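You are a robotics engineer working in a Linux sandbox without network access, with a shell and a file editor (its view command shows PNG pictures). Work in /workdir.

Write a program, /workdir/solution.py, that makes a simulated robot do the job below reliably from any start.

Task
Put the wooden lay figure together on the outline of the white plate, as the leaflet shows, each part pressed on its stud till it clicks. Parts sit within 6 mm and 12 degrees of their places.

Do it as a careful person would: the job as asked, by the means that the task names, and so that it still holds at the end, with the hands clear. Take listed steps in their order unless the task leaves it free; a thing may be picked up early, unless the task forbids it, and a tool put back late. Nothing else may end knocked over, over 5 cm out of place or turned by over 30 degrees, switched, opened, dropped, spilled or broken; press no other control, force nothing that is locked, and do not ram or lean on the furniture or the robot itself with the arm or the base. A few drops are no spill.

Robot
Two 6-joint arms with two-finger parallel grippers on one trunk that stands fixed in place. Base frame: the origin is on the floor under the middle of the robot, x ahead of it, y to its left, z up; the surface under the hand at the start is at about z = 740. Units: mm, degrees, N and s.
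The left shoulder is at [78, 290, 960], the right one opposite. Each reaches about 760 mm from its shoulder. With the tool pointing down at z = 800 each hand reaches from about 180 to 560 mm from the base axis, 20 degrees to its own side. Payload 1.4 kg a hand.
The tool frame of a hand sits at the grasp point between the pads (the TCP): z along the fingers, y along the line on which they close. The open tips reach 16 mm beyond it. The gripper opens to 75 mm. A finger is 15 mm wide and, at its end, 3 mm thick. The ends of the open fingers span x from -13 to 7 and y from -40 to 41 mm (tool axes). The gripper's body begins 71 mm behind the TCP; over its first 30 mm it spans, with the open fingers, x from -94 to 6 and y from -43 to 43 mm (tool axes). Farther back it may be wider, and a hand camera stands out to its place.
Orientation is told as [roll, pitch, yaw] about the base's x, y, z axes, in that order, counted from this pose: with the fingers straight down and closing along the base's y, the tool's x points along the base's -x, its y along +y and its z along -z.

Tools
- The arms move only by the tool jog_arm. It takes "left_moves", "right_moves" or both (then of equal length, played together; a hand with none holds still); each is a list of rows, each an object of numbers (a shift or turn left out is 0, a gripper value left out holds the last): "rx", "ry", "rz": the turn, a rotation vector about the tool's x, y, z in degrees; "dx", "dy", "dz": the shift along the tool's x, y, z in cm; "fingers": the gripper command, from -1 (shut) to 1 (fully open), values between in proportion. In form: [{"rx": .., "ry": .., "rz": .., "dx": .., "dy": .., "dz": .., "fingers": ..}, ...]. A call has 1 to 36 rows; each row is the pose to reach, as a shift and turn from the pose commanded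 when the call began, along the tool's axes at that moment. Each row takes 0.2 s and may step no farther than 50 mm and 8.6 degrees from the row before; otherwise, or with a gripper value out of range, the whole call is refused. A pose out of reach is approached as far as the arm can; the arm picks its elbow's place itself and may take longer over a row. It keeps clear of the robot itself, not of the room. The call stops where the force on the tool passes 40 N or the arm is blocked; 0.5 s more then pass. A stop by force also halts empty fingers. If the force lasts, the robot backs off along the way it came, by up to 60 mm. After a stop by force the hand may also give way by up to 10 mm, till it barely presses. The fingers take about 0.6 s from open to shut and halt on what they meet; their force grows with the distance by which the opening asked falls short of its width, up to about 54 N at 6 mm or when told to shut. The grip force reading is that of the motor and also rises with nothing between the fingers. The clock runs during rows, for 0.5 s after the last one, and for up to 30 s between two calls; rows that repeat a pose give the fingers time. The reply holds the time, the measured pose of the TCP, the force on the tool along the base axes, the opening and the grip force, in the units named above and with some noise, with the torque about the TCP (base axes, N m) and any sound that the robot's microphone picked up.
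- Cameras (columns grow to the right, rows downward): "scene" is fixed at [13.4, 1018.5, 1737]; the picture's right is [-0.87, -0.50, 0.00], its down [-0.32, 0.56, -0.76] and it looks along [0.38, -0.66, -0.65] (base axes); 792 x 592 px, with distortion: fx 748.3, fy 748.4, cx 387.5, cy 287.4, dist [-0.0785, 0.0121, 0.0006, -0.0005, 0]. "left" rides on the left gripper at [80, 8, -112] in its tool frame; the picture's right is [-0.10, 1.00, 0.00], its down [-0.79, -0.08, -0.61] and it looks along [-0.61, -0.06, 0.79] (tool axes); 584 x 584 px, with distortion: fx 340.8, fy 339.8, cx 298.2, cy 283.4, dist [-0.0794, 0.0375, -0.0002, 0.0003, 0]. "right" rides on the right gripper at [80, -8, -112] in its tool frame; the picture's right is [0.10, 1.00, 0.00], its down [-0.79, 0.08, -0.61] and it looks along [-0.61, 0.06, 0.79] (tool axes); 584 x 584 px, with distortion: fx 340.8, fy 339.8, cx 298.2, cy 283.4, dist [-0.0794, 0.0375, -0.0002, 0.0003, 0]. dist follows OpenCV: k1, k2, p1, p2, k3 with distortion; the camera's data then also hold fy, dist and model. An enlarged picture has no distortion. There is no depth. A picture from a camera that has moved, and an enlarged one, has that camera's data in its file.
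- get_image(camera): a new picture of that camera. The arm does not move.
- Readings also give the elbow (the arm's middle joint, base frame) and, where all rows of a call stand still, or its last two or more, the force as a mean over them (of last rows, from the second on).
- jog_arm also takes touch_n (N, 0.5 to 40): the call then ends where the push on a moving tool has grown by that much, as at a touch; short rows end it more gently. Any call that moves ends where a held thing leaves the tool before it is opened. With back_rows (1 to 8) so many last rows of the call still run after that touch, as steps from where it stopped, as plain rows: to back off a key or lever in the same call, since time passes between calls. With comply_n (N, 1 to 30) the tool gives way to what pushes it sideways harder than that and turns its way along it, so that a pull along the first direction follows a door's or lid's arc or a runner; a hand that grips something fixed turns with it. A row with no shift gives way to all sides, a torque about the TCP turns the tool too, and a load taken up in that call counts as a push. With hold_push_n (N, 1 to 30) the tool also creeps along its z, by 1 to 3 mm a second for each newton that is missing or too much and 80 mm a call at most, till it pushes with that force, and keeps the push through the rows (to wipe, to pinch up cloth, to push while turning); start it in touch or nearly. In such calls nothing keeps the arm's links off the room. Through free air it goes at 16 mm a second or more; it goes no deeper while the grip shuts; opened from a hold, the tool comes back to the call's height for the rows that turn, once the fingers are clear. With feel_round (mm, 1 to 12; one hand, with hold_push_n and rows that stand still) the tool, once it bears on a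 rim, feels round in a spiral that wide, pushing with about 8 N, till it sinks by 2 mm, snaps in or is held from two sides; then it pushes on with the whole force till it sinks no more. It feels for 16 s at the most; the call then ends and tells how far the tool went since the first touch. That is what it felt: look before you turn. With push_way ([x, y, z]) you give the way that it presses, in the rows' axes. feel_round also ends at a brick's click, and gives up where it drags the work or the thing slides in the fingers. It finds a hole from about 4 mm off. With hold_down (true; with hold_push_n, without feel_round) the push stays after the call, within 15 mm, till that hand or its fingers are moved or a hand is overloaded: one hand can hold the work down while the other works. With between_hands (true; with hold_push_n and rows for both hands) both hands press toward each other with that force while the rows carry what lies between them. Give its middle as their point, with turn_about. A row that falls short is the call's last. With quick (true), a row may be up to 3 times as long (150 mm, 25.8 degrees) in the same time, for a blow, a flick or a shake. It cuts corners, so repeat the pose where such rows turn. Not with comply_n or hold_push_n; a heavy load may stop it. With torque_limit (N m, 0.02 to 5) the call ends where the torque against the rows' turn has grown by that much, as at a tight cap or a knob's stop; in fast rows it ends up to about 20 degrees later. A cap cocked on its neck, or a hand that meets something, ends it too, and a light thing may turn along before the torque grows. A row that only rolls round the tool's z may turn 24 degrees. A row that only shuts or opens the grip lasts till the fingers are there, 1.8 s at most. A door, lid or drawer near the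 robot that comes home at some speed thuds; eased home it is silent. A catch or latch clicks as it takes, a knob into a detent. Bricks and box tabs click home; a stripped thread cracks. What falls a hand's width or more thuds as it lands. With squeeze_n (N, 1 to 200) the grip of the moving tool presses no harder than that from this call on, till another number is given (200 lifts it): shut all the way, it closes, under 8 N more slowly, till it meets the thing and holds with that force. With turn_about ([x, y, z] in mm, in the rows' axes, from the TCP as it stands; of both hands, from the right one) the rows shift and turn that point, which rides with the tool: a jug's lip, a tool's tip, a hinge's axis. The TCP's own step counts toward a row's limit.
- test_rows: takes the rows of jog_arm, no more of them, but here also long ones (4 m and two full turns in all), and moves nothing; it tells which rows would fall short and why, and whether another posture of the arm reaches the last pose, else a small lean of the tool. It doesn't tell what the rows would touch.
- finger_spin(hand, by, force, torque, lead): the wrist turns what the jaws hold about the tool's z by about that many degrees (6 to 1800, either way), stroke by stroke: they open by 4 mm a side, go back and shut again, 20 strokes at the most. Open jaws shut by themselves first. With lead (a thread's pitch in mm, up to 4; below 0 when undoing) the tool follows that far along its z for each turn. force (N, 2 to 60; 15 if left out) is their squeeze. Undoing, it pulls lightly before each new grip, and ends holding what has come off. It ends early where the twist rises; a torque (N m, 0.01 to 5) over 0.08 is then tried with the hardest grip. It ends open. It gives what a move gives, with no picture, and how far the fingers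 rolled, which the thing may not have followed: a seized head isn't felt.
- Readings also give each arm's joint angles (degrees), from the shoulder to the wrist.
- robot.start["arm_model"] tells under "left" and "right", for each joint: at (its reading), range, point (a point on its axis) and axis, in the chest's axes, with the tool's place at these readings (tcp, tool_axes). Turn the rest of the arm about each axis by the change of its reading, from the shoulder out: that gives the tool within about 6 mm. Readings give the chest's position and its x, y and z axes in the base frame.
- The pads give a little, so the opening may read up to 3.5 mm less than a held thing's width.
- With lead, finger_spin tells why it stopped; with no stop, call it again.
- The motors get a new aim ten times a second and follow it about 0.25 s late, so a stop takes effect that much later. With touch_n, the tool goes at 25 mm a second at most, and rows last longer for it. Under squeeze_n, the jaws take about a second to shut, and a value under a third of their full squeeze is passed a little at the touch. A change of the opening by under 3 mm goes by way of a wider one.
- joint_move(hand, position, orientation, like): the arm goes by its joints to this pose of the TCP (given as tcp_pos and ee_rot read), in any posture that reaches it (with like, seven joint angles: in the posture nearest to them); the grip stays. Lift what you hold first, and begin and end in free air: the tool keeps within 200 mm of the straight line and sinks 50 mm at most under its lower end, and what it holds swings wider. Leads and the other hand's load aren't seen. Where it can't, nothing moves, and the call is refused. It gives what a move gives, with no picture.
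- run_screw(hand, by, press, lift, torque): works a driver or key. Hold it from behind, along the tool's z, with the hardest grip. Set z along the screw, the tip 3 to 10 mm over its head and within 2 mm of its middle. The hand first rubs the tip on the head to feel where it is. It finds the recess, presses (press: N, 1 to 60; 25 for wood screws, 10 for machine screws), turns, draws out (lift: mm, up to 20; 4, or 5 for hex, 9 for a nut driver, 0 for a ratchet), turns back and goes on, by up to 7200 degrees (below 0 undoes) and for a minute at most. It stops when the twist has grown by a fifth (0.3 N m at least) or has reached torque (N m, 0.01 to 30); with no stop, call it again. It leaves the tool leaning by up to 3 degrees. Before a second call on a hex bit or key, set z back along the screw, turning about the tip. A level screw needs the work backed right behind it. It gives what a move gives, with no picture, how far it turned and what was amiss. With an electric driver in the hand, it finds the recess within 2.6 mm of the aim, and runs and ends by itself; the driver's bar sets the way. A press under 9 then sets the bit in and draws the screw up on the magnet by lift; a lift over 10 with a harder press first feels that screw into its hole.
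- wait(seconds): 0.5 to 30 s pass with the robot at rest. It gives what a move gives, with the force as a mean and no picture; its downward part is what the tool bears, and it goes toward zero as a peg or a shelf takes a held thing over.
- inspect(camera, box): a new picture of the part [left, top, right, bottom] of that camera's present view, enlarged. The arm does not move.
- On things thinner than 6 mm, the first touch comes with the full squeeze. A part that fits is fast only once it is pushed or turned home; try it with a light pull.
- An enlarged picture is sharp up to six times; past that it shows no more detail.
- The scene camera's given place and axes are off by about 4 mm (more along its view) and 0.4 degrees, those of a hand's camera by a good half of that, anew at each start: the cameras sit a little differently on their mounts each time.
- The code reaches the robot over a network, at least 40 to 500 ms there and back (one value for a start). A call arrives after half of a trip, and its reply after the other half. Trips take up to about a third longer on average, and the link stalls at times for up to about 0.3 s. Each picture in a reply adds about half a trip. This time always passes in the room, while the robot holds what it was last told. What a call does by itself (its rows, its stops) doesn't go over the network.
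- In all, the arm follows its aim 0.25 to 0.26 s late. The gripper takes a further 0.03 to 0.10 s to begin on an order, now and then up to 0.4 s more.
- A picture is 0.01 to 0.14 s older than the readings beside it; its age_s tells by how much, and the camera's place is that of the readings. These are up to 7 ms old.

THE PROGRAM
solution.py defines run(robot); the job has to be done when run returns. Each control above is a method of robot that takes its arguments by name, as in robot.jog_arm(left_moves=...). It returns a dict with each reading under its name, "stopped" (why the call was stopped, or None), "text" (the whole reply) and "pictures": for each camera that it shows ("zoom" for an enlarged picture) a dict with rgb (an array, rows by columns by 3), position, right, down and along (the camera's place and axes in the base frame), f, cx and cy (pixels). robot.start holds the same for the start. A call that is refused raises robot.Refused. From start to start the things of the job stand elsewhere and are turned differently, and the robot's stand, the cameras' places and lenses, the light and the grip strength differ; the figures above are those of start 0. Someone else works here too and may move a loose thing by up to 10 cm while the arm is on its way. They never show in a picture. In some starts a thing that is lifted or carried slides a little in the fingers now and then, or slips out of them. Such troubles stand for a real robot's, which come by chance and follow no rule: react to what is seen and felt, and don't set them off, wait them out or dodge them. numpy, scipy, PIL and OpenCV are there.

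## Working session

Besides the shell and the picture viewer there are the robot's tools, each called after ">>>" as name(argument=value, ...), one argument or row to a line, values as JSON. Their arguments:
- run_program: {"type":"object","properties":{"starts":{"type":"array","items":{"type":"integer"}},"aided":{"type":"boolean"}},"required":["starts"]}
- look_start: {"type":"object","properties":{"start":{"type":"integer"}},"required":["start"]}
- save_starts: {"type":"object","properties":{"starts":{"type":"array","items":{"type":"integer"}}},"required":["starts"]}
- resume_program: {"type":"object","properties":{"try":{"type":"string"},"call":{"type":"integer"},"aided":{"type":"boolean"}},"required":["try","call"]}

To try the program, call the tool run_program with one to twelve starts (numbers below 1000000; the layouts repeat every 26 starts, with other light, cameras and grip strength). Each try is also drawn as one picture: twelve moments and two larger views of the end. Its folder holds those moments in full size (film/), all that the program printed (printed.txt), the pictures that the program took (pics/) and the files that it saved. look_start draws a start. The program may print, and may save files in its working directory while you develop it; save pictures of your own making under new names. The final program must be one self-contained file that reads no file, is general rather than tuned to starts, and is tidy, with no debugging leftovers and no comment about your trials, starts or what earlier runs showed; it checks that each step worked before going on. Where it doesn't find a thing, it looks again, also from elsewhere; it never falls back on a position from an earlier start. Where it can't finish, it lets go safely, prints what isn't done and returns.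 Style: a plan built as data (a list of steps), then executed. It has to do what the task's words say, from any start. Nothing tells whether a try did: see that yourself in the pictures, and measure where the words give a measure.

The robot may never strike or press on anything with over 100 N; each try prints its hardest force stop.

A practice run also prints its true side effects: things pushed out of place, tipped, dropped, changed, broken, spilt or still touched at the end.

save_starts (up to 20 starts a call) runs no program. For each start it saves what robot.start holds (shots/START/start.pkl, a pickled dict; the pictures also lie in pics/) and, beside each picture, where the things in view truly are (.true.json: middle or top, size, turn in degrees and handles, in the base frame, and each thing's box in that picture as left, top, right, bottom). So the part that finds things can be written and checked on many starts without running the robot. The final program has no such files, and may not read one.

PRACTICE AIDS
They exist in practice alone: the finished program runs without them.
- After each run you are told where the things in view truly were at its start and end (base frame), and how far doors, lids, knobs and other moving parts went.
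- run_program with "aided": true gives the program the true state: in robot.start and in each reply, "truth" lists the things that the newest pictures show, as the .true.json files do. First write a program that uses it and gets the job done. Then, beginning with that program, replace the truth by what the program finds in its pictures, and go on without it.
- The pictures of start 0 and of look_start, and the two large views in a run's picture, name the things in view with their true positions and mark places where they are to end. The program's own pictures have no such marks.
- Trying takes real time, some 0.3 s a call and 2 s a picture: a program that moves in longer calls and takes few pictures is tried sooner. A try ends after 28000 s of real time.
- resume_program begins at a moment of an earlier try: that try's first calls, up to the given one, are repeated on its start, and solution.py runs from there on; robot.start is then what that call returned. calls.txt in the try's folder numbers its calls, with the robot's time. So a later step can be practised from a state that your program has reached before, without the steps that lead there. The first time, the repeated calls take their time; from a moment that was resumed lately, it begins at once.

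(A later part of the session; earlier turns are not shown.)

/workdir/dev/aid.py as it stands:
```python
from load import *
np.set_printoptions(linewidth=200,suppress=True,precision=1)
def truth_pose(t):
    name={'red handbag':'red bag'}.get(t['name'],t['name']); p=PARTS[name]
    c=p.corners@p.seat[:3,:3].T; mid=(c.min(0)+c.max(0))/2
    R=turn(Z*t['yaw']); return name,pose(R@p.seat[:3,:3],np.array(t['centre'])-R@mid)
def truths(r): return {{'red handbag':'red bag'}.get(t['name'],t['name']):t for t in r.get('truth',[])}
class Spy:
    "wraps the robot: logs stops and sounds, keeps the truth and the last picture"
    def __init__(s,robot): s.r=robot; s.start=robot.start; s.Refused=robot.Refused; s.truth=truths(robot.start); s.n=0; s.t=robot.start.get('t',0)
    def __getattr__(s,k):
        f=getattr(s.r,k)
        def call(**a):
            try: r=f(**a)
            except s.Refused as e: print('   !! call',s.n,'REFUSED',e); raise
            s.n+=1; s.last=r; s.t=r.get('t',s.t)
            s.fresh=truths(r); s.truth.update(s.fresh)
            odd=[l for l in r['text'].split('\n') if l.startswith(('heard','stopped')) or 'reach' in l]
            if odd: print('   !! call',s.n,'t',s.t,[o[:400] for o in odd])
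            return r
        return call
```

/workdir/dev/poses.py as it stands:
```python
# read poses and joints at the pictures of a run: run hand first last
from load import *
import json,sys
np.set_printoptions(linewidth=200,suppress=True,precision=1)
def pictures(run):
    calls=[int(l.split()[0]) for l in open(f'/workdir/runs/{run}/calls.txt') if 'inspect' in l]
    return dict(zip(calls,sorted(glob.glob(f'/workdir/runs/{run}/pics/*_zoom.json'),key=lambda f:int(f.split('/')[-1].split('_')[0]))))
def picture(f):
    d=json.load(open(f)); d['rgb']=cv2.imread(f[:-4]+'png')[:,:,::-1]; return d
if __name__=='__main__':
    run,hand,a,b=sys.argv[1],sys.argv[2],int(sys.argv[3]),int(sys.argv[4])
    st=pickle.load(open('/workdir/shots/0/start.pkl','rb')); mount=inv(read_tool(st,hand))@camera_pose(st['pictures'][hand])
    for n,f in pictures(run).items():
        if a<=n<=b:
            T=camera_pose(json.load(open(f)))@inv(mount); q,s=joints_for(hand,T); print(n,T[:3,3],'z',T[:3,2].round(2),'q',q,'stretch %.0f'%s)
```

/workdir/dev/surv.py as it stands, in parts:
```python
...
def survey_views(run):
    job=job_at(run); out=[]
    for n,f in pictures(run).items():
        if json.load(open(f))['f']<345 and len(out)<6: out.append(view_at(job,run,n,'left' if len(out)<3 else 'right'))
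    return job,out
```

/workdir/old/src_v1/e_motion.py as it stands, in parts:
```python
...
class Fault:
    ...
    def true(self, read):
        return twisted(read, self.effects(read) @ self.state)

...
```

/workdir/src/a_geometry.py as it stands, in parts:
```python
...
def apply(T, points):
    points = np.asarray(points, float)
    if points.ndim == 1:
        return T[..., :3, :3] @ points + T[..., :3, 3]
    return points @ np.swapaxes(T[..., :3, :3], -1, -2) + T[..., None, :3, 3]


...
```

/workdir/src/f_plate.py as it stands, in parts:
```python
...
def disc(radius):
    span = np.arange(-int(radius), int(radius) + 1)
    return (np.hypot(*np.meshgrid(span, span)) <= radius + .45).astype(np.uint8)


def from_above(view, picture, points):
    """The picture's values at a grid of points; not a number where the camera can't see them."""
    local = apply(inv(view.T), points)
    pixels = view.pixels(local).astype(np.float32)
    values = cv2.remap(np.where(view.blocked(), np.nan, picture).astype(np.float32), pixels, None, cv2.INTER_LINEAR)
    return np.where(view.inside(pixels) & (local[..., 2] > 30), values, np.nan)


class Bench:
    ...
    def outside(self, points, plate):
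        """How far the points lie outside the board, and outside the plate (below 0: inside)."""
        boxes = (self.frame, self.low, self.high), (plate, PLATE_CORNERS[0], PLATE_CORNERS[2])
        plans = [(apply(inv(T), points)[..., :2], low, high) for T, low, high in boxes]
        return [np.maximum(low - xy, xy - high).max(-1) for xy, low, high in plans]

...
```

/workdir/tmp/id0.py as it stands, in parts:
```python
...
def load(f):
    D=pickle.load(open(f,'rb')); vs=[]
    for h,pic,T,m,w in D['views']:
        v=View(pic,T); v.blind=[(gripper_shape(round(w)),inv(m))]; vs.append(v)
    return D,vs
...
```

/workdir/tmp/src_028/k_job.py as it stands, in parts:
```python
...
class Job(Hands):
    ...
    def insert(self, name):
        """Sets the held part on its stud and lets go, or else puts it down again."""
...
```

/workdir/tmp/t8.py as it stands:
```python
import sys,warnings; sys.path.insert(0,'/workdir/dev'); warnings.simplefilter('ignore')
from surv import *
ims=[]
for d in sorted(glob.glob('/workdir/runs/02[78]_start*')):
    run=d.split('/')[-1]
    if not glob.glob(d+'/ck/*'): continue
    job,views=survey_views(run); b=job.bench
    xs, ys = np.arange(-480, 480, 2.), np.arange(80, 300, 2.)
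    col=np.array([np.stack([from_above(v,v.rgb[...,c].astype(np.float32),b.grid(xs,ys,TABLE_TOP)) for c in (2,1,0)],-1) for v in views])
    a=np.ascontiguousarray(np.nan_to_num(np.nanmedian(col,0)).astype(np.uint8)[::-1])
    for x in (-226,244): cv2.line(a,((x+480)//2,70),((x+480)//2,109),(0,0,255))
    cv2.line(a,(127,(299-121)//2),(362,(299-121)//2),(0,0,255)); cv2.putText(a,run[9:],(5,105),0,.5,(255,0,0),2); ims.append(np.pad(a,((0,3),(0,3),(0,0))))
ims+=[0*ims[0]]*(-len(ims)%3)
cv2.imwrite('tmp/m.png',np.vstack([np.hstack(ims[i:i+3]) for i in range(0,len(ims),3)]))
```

```bash
cd /workdir; python tmp/t8.py; sed -n 1,201p src/d_vision.py | head -120; cat shots/20/pics/000_scene.true.json | python -c "
import json,sys
d=json.load(sys.stdin)
for t in (d if isinstance(d,list) else d.get('things',d)):
    print(t) if 'leaf' in str(t) or 'basket' in str(t) or 'rag' in str(t) else 0
"
```

```text
# -------------------------------------------------------------------------------------- fitting to pictures


WARMTH = np.array([1, .45], np.float32)  # weights of red over green and of green over blue


def camera_pose(picture):
    R = np.array([picture["right"], picture["down"], picture["along"]], float).T
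    return pose(Rotation.from_matrix(R).as_matrix(), picture["position"])


@dataclass
class Fit:
    T: np.ndarray
    share: float  # of the contour in sight that lies on an edge of the picture
    seen: float  # length of that contour
    spread: np.ndarray  # covariance of the turn and the shift
    score: float = 0.  # takes in how well the silhouette fits as well


class View:
    """An enlarged (so undistorted) picture and the best known pose of its camera."""

    def __init__(self, picture, T=None):
        self.f, self.centre = picture["f"], np.array([picture["cx"], picture["cy"]])
        self.rgb = np.ascontiguousarray(picture["rgb"])
        self.size = np.array(self.rgb.shape[1::-1])
        self.T = camera_pose(picture) if T is None else T
        self.blind = []  # shapes and poses, in the camera's frame, that block the view
        self.tone = np.log(self.rgb.astype(np.float32) + 12)
        self.smoothed = {}

    def image(self, blur):
        if blur not in self.smoothed:
            self.smoothed[blur] = cv2.GaussianBlur(np.sqrt(self.rgb.astype(np.float32) + 4), (0, 0), blur)
        return self.smoothed[blur]

    def pixels(self, local):
        return local[..., :2] / np.maximum(local[..., 2:], 1) * self.f + self.centre

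    def project(self, points):
        return self.pixels(apply(inv(self.T), points))

    def inside(self, pixels, border=3):
        return ((pixels > border) & (pixels < self.size - 1 - border)).all(-1)

    def on_level(self, pixels, z):
        rays = np.concatenate([(pixels - self.centre) / self.f, np.ones_like(pixels[..., :1])], -1) @ self.T[:3, :3].T
        return self.T[:3, 3] + rays * (z - self.T[2, 3]) / np.minimum(rays[..., 2:], -1e-3)

    def shade(self):
        return self.tone[..., 1]

    def warmth(self):
        return -np.diff(cv2.GaussianBlur(self.tone, (0, 0), .8), axis=2) @ WARMTH

    def painted(self, pieces):
        """The pixels that convex pieces cover."""
        mask = np.zeros(self.rgb.shape[:2], np.uint8)
        for piece in pieces:
            local = apply(inv(self.T), piece)
            ahead, behind = local[local[:, 2] >= 25], local[local[:, 2] < 25]
            if len(ahead):
                cuts = ahead[:, None] + (behind - ahead[:, None]) * (25 - ahead[:, None, 2:]) / (behind - ahead[:, None])[..., 2:]
                pixels = self.pixels(np.vstack([ahead, cuts.reshape(-1, 3)]))
                cv2.fillConvexPoly(mask, cv2.convexHull(pixels.round().astype(np.int32)), 1)
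        return mask > 0

    def blocked(self):
        return self.painted([piece for shape, at in self.blind for piece in shape.pieces(self.T @ at, 2.5)])

    def outline(self, group, T, others=()):
        """What the camera sees of a group of placed shapes at the pose T, in the group's frame."""
        to_camera = inv(self.T) @ T
        eye = inv(to_camera)[:3, 3]
        blockers = [(s, inv(to_camera) @ at, 1.2) for s, at in self.blind] + [(s, inv(T) @ at, .6) for s, at in others]
        found = []
        for shape, at in group:
            middle = apply(to_camera @ at, shape.middle)
            if shape is not PLATE and not self.inside(self.pixels(middle), -self.f * shape.radius / max(middle[2], 1)):
                continue
            contour = shape.contour(apply(inv(at), eye)).moved(at)
            local = apply(to_camera, contour.points)
            contour = contour[self.inside(self.pixels(local)) & (local[:, 2] > 30) & (local[:, 2] < 4000)]
            for other, where, grow in blockers + [(s, w, .6) for s, w in group if s is not shape]:
                back = inv(where)
                contour = contour[~other.hides(apply(back, contour.points), apply(back, eye), grow)]
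            found.append(contour)
        return Contour.joined(found) if found else Contour(np.zeros((0, 3)), np.zeros((0, 3)), np.zeros(0), np.zeros(0))

    def profiles(self, contour, T, reach):
        """Edge strength across each contour point, out to reach pixels to both sides."""
        to_camera = inv(self.T) @ T
        local = apply(to_camera, contour.points)
        normals = unit((contour.normals @ to_camera[:3, :3].T)[:, :2])
        step = .5 if reach <= 4 else 1. if reach <= 12 else 2.
        offsets = np.arange(-reach - 3 * step, reach + 3.1 * step, step)
        places = self.pixels(local)[:, None] + offsets[:, None] * normals[:, None]
        values = cv2.remap(self.image(max(.8, .8 * step)), places.astype(np.float32), None, cv2.INTER_LINEAR,
                           borderMode=cv2.BORDER_REPLICATE)
        slope = values[:, 4:-2] - values[:, 2:-4]
        strength = np.sqrt((slope ** 2).sum(2))
        kinds = contour.kinds[:, None]
        if reach > 4:
            warmer_inside = slope[..., 2] - slope[..., 0]
            strength = np.where(kinds == RIM, (2 * warmer_inside).clip(0) + .4 * strength, strength)
        grey = values.sum(2)
        line = (grey[:, :-6] + grey[:, 6:] - 2 * grey[:, 3:-3]).clip(0) * .3
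        strength = np.where(kinds == LINE, line if reach <= 12 else slope.sum(2).clip(0) * .6, strength)
        return local, normals, offsets[3:-3], strength

    def edges(self, contour, T, reach):
        """For each contour point: the way to the likeliest edge in pixels, and that edge's strength."""
        local, normals, offsets, strength = self.profiles(contour, T, reach)
        peaks = np.zeros_like(strength)
        peaks[:, 1:-1] = strength[:, 1:-1] * (strength[:, 1:-1] >= np.maximum(strength[:, :-2], strength[:, 2:]))
        k = (np.sqrt(peaks) * np.exp(-.5 * (offsets / reach) ** 2)).argmax(1).clip(1, len(offsets) - 2)
        rows = np.arange(len(k))
        a, b, c = strength[rows, k - 1], strength[rows, k], strength[rows, k + 1]
        way = offsets[k] + (offsets[1] - offsets[0]) * np.clip(.5 * (a - c) / np.minimum(a - 2 * b + c, -1e-6), -.5, .5)
```

View /workdir/tmp/m.png

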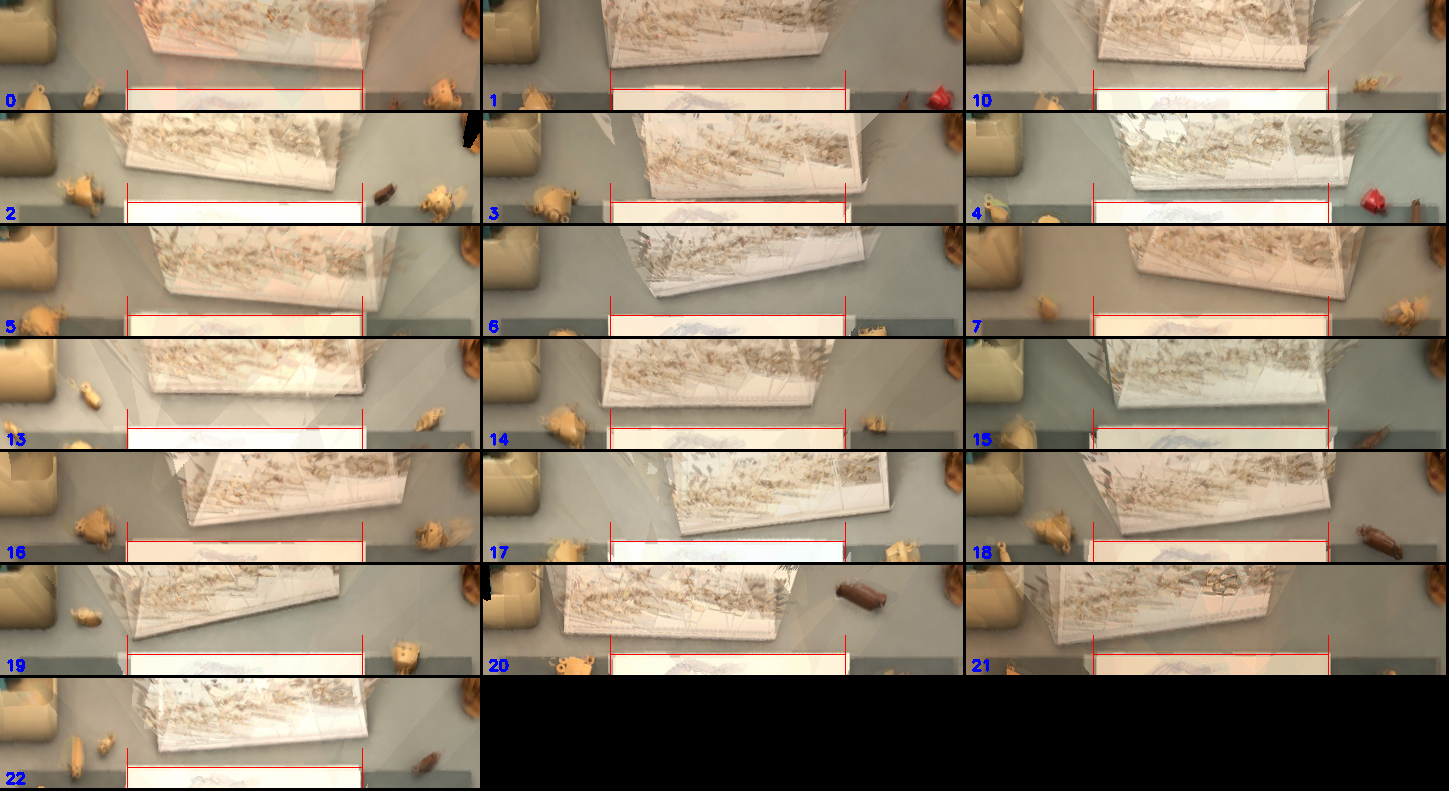

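```bash
cd /workdir; python - <<'E'
import json
d=json.load(open('shots/20/pics/000_scene.true.json'))
print(type(d)); 
L=d if isinstance(d,list) else d[list(d)[0]]
for t in L: print(str(t)[:200])
E
python - <<'E'
import cv2,numpy as np
ims=[cv2.imread(f'/workdir/shots/{s}/pics/000_scene.png') for s in (20,16)]
cv2.imwrite('/workdir/tmp/m.png',np.hstack(ims))
E
```

```text
<class 'dict'>Traceback (most recent call last):
  File "<stdin>", line 5, in <module>
TypeError: 'float' object is not iterable
```

View /workdir/tmp/m.png

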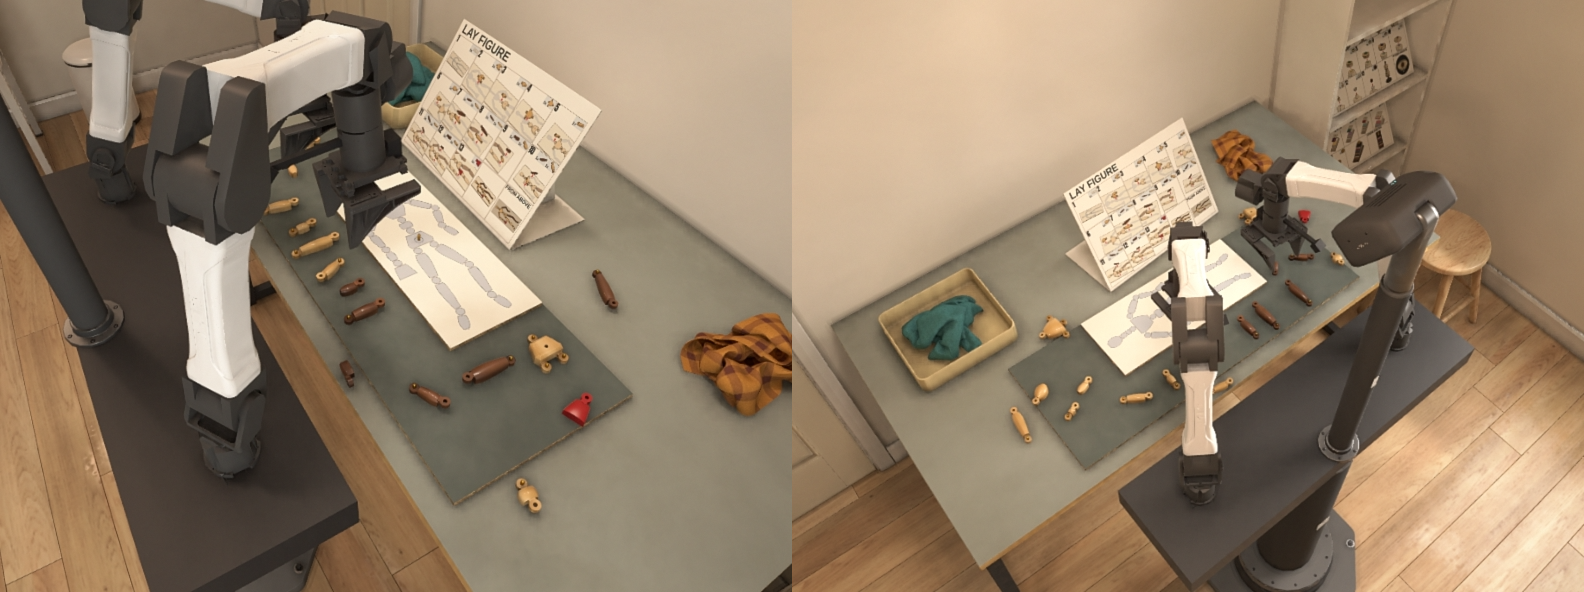

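```bash
cd /workdir; cat > tmp/t9.py <<'E'
import sys,warnings; sys.path.insert(0,'/workdir/dev'); warnings.simplefilter('ignore')
from surv import *
def standing(self,views):
    xs, ys = (np.arange(low, high, 4.) for low, high in zip(*ROOM_CORNERS))
    grid = np.stack(np.broadcast_arrays(xs, ys[:, None], TABLE_TOP), -1)
    off_board, off_plate = self.outside(grid, self.frame)
    behind = apply(inv(self.frame), grid)[..., 1] > PLATE_CORNERS[2, 1] + 12
    table = (off_board > 10) & (off_board < 70) & ~behind
    layers=[];S=[];W=[]
    for view in views:
        shade, warmth = (from_above(view, cue, grid) for cue in (view.shade(), view.warmth()))
        s,w=shade-np.nanmedian(shade[table]),warmth-np.nanmedian(warmth[table]); S.append(s);W.append(w)
        layers.append(np.maximum(s/.3,w/WARM))
    odd=(np.nanmedian(layers,0)>1)&behind
    big=cv2.morphologyEx(cv2.morphologyEx(odd.astype(np.uint8),cv2.MORPH_CLOSE,disc(1)),cv2.MORPH_OPEN,np.ones((17,17)))
    return grid,np.nanmedian(S,0),np.nanmedian(W,0),odd,big
ims=[]
for d in sorted(glob.glob('/workdir/runs/02[78]_start*')):
    run=d.split('/')[-1]
    if not glob.glob(d+'/ck/*'): continue
    job,views=survey_views(run); b=job.bench
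    grid,S,W,odd,big=standing(b,views)
    a=np.nan_to_num(np.stack([128+120*S,128+120*S,128+120*S+200*W],-1)).clip(0,255).astype(np.uint8)
    a[(cv2.morphologyEx(big,cv2.MORPH_GRADIENT,np.ones((2,2)))>0)]=(0,255,0)
    a[(cv2.morphologyEx(odd.astype(np.uint8),cv2.MORPH_GRADIENT,np.ones((2,2)))>0)&(big==0)]=(255,0,0)
    a=np.ascontiguousarray(a.transpose(1,0,2)[::-1,::-1][:130]); cv2.putText(a,run[9:],(5,120),0,.5,(255,0,0),2); ims.append(np.pad(a,((0,3),(0,3),(0,0))))
ims+=[0*ims[0]]*(-len(ims)%4)
cv2.imwrite('tmp/m.png',np.vstack([np.hstack(ims[i:i+4]) for i in range(0,len(ims),4)]))
E
python tmp/t9.py
```

```text
(no output)
```

View /workdir/tmp/m.png

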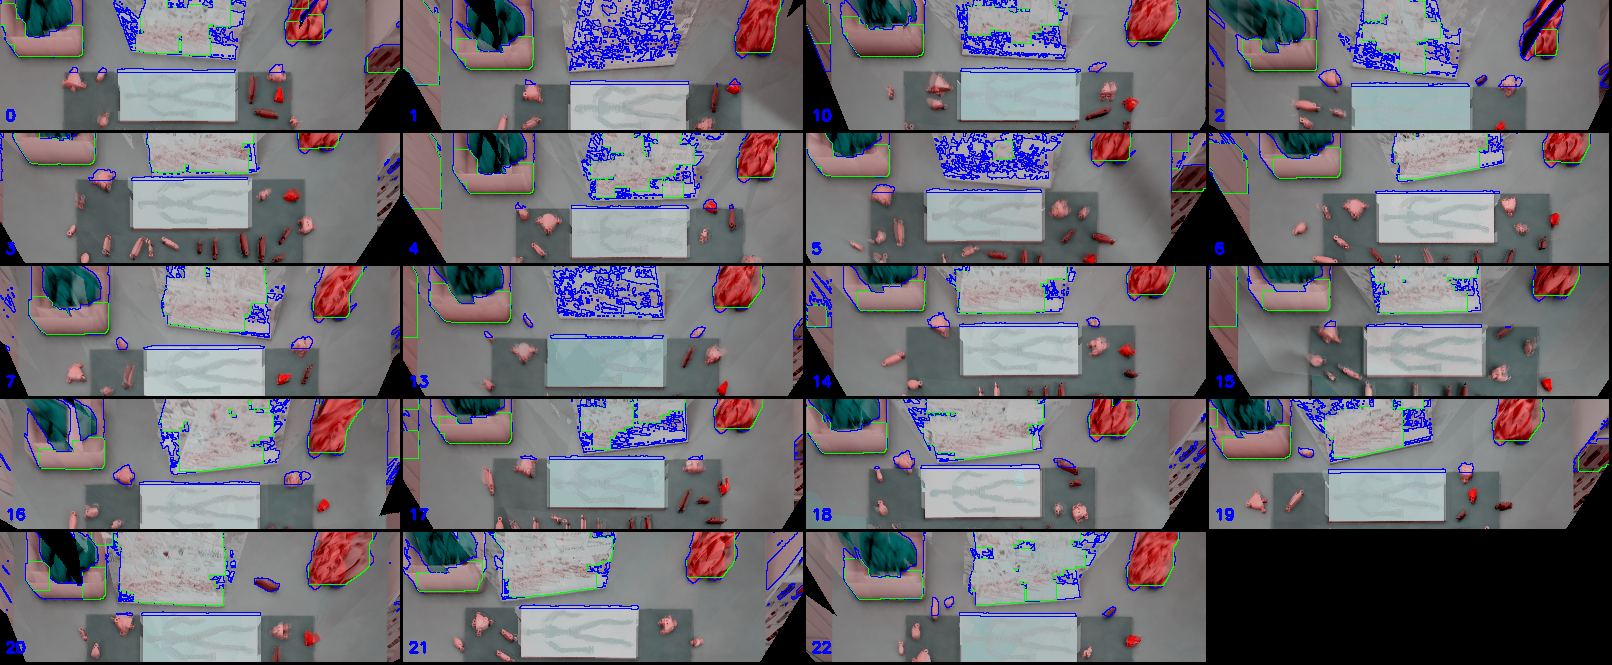

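```bash
cd /workdir; sed -i 's#s/\.3,#s/.16,#; s#np.ones((17,17))#np.ones((15,19))#' tmp/t9.py; python tmp/t9.py
```

```text
(no output)
```

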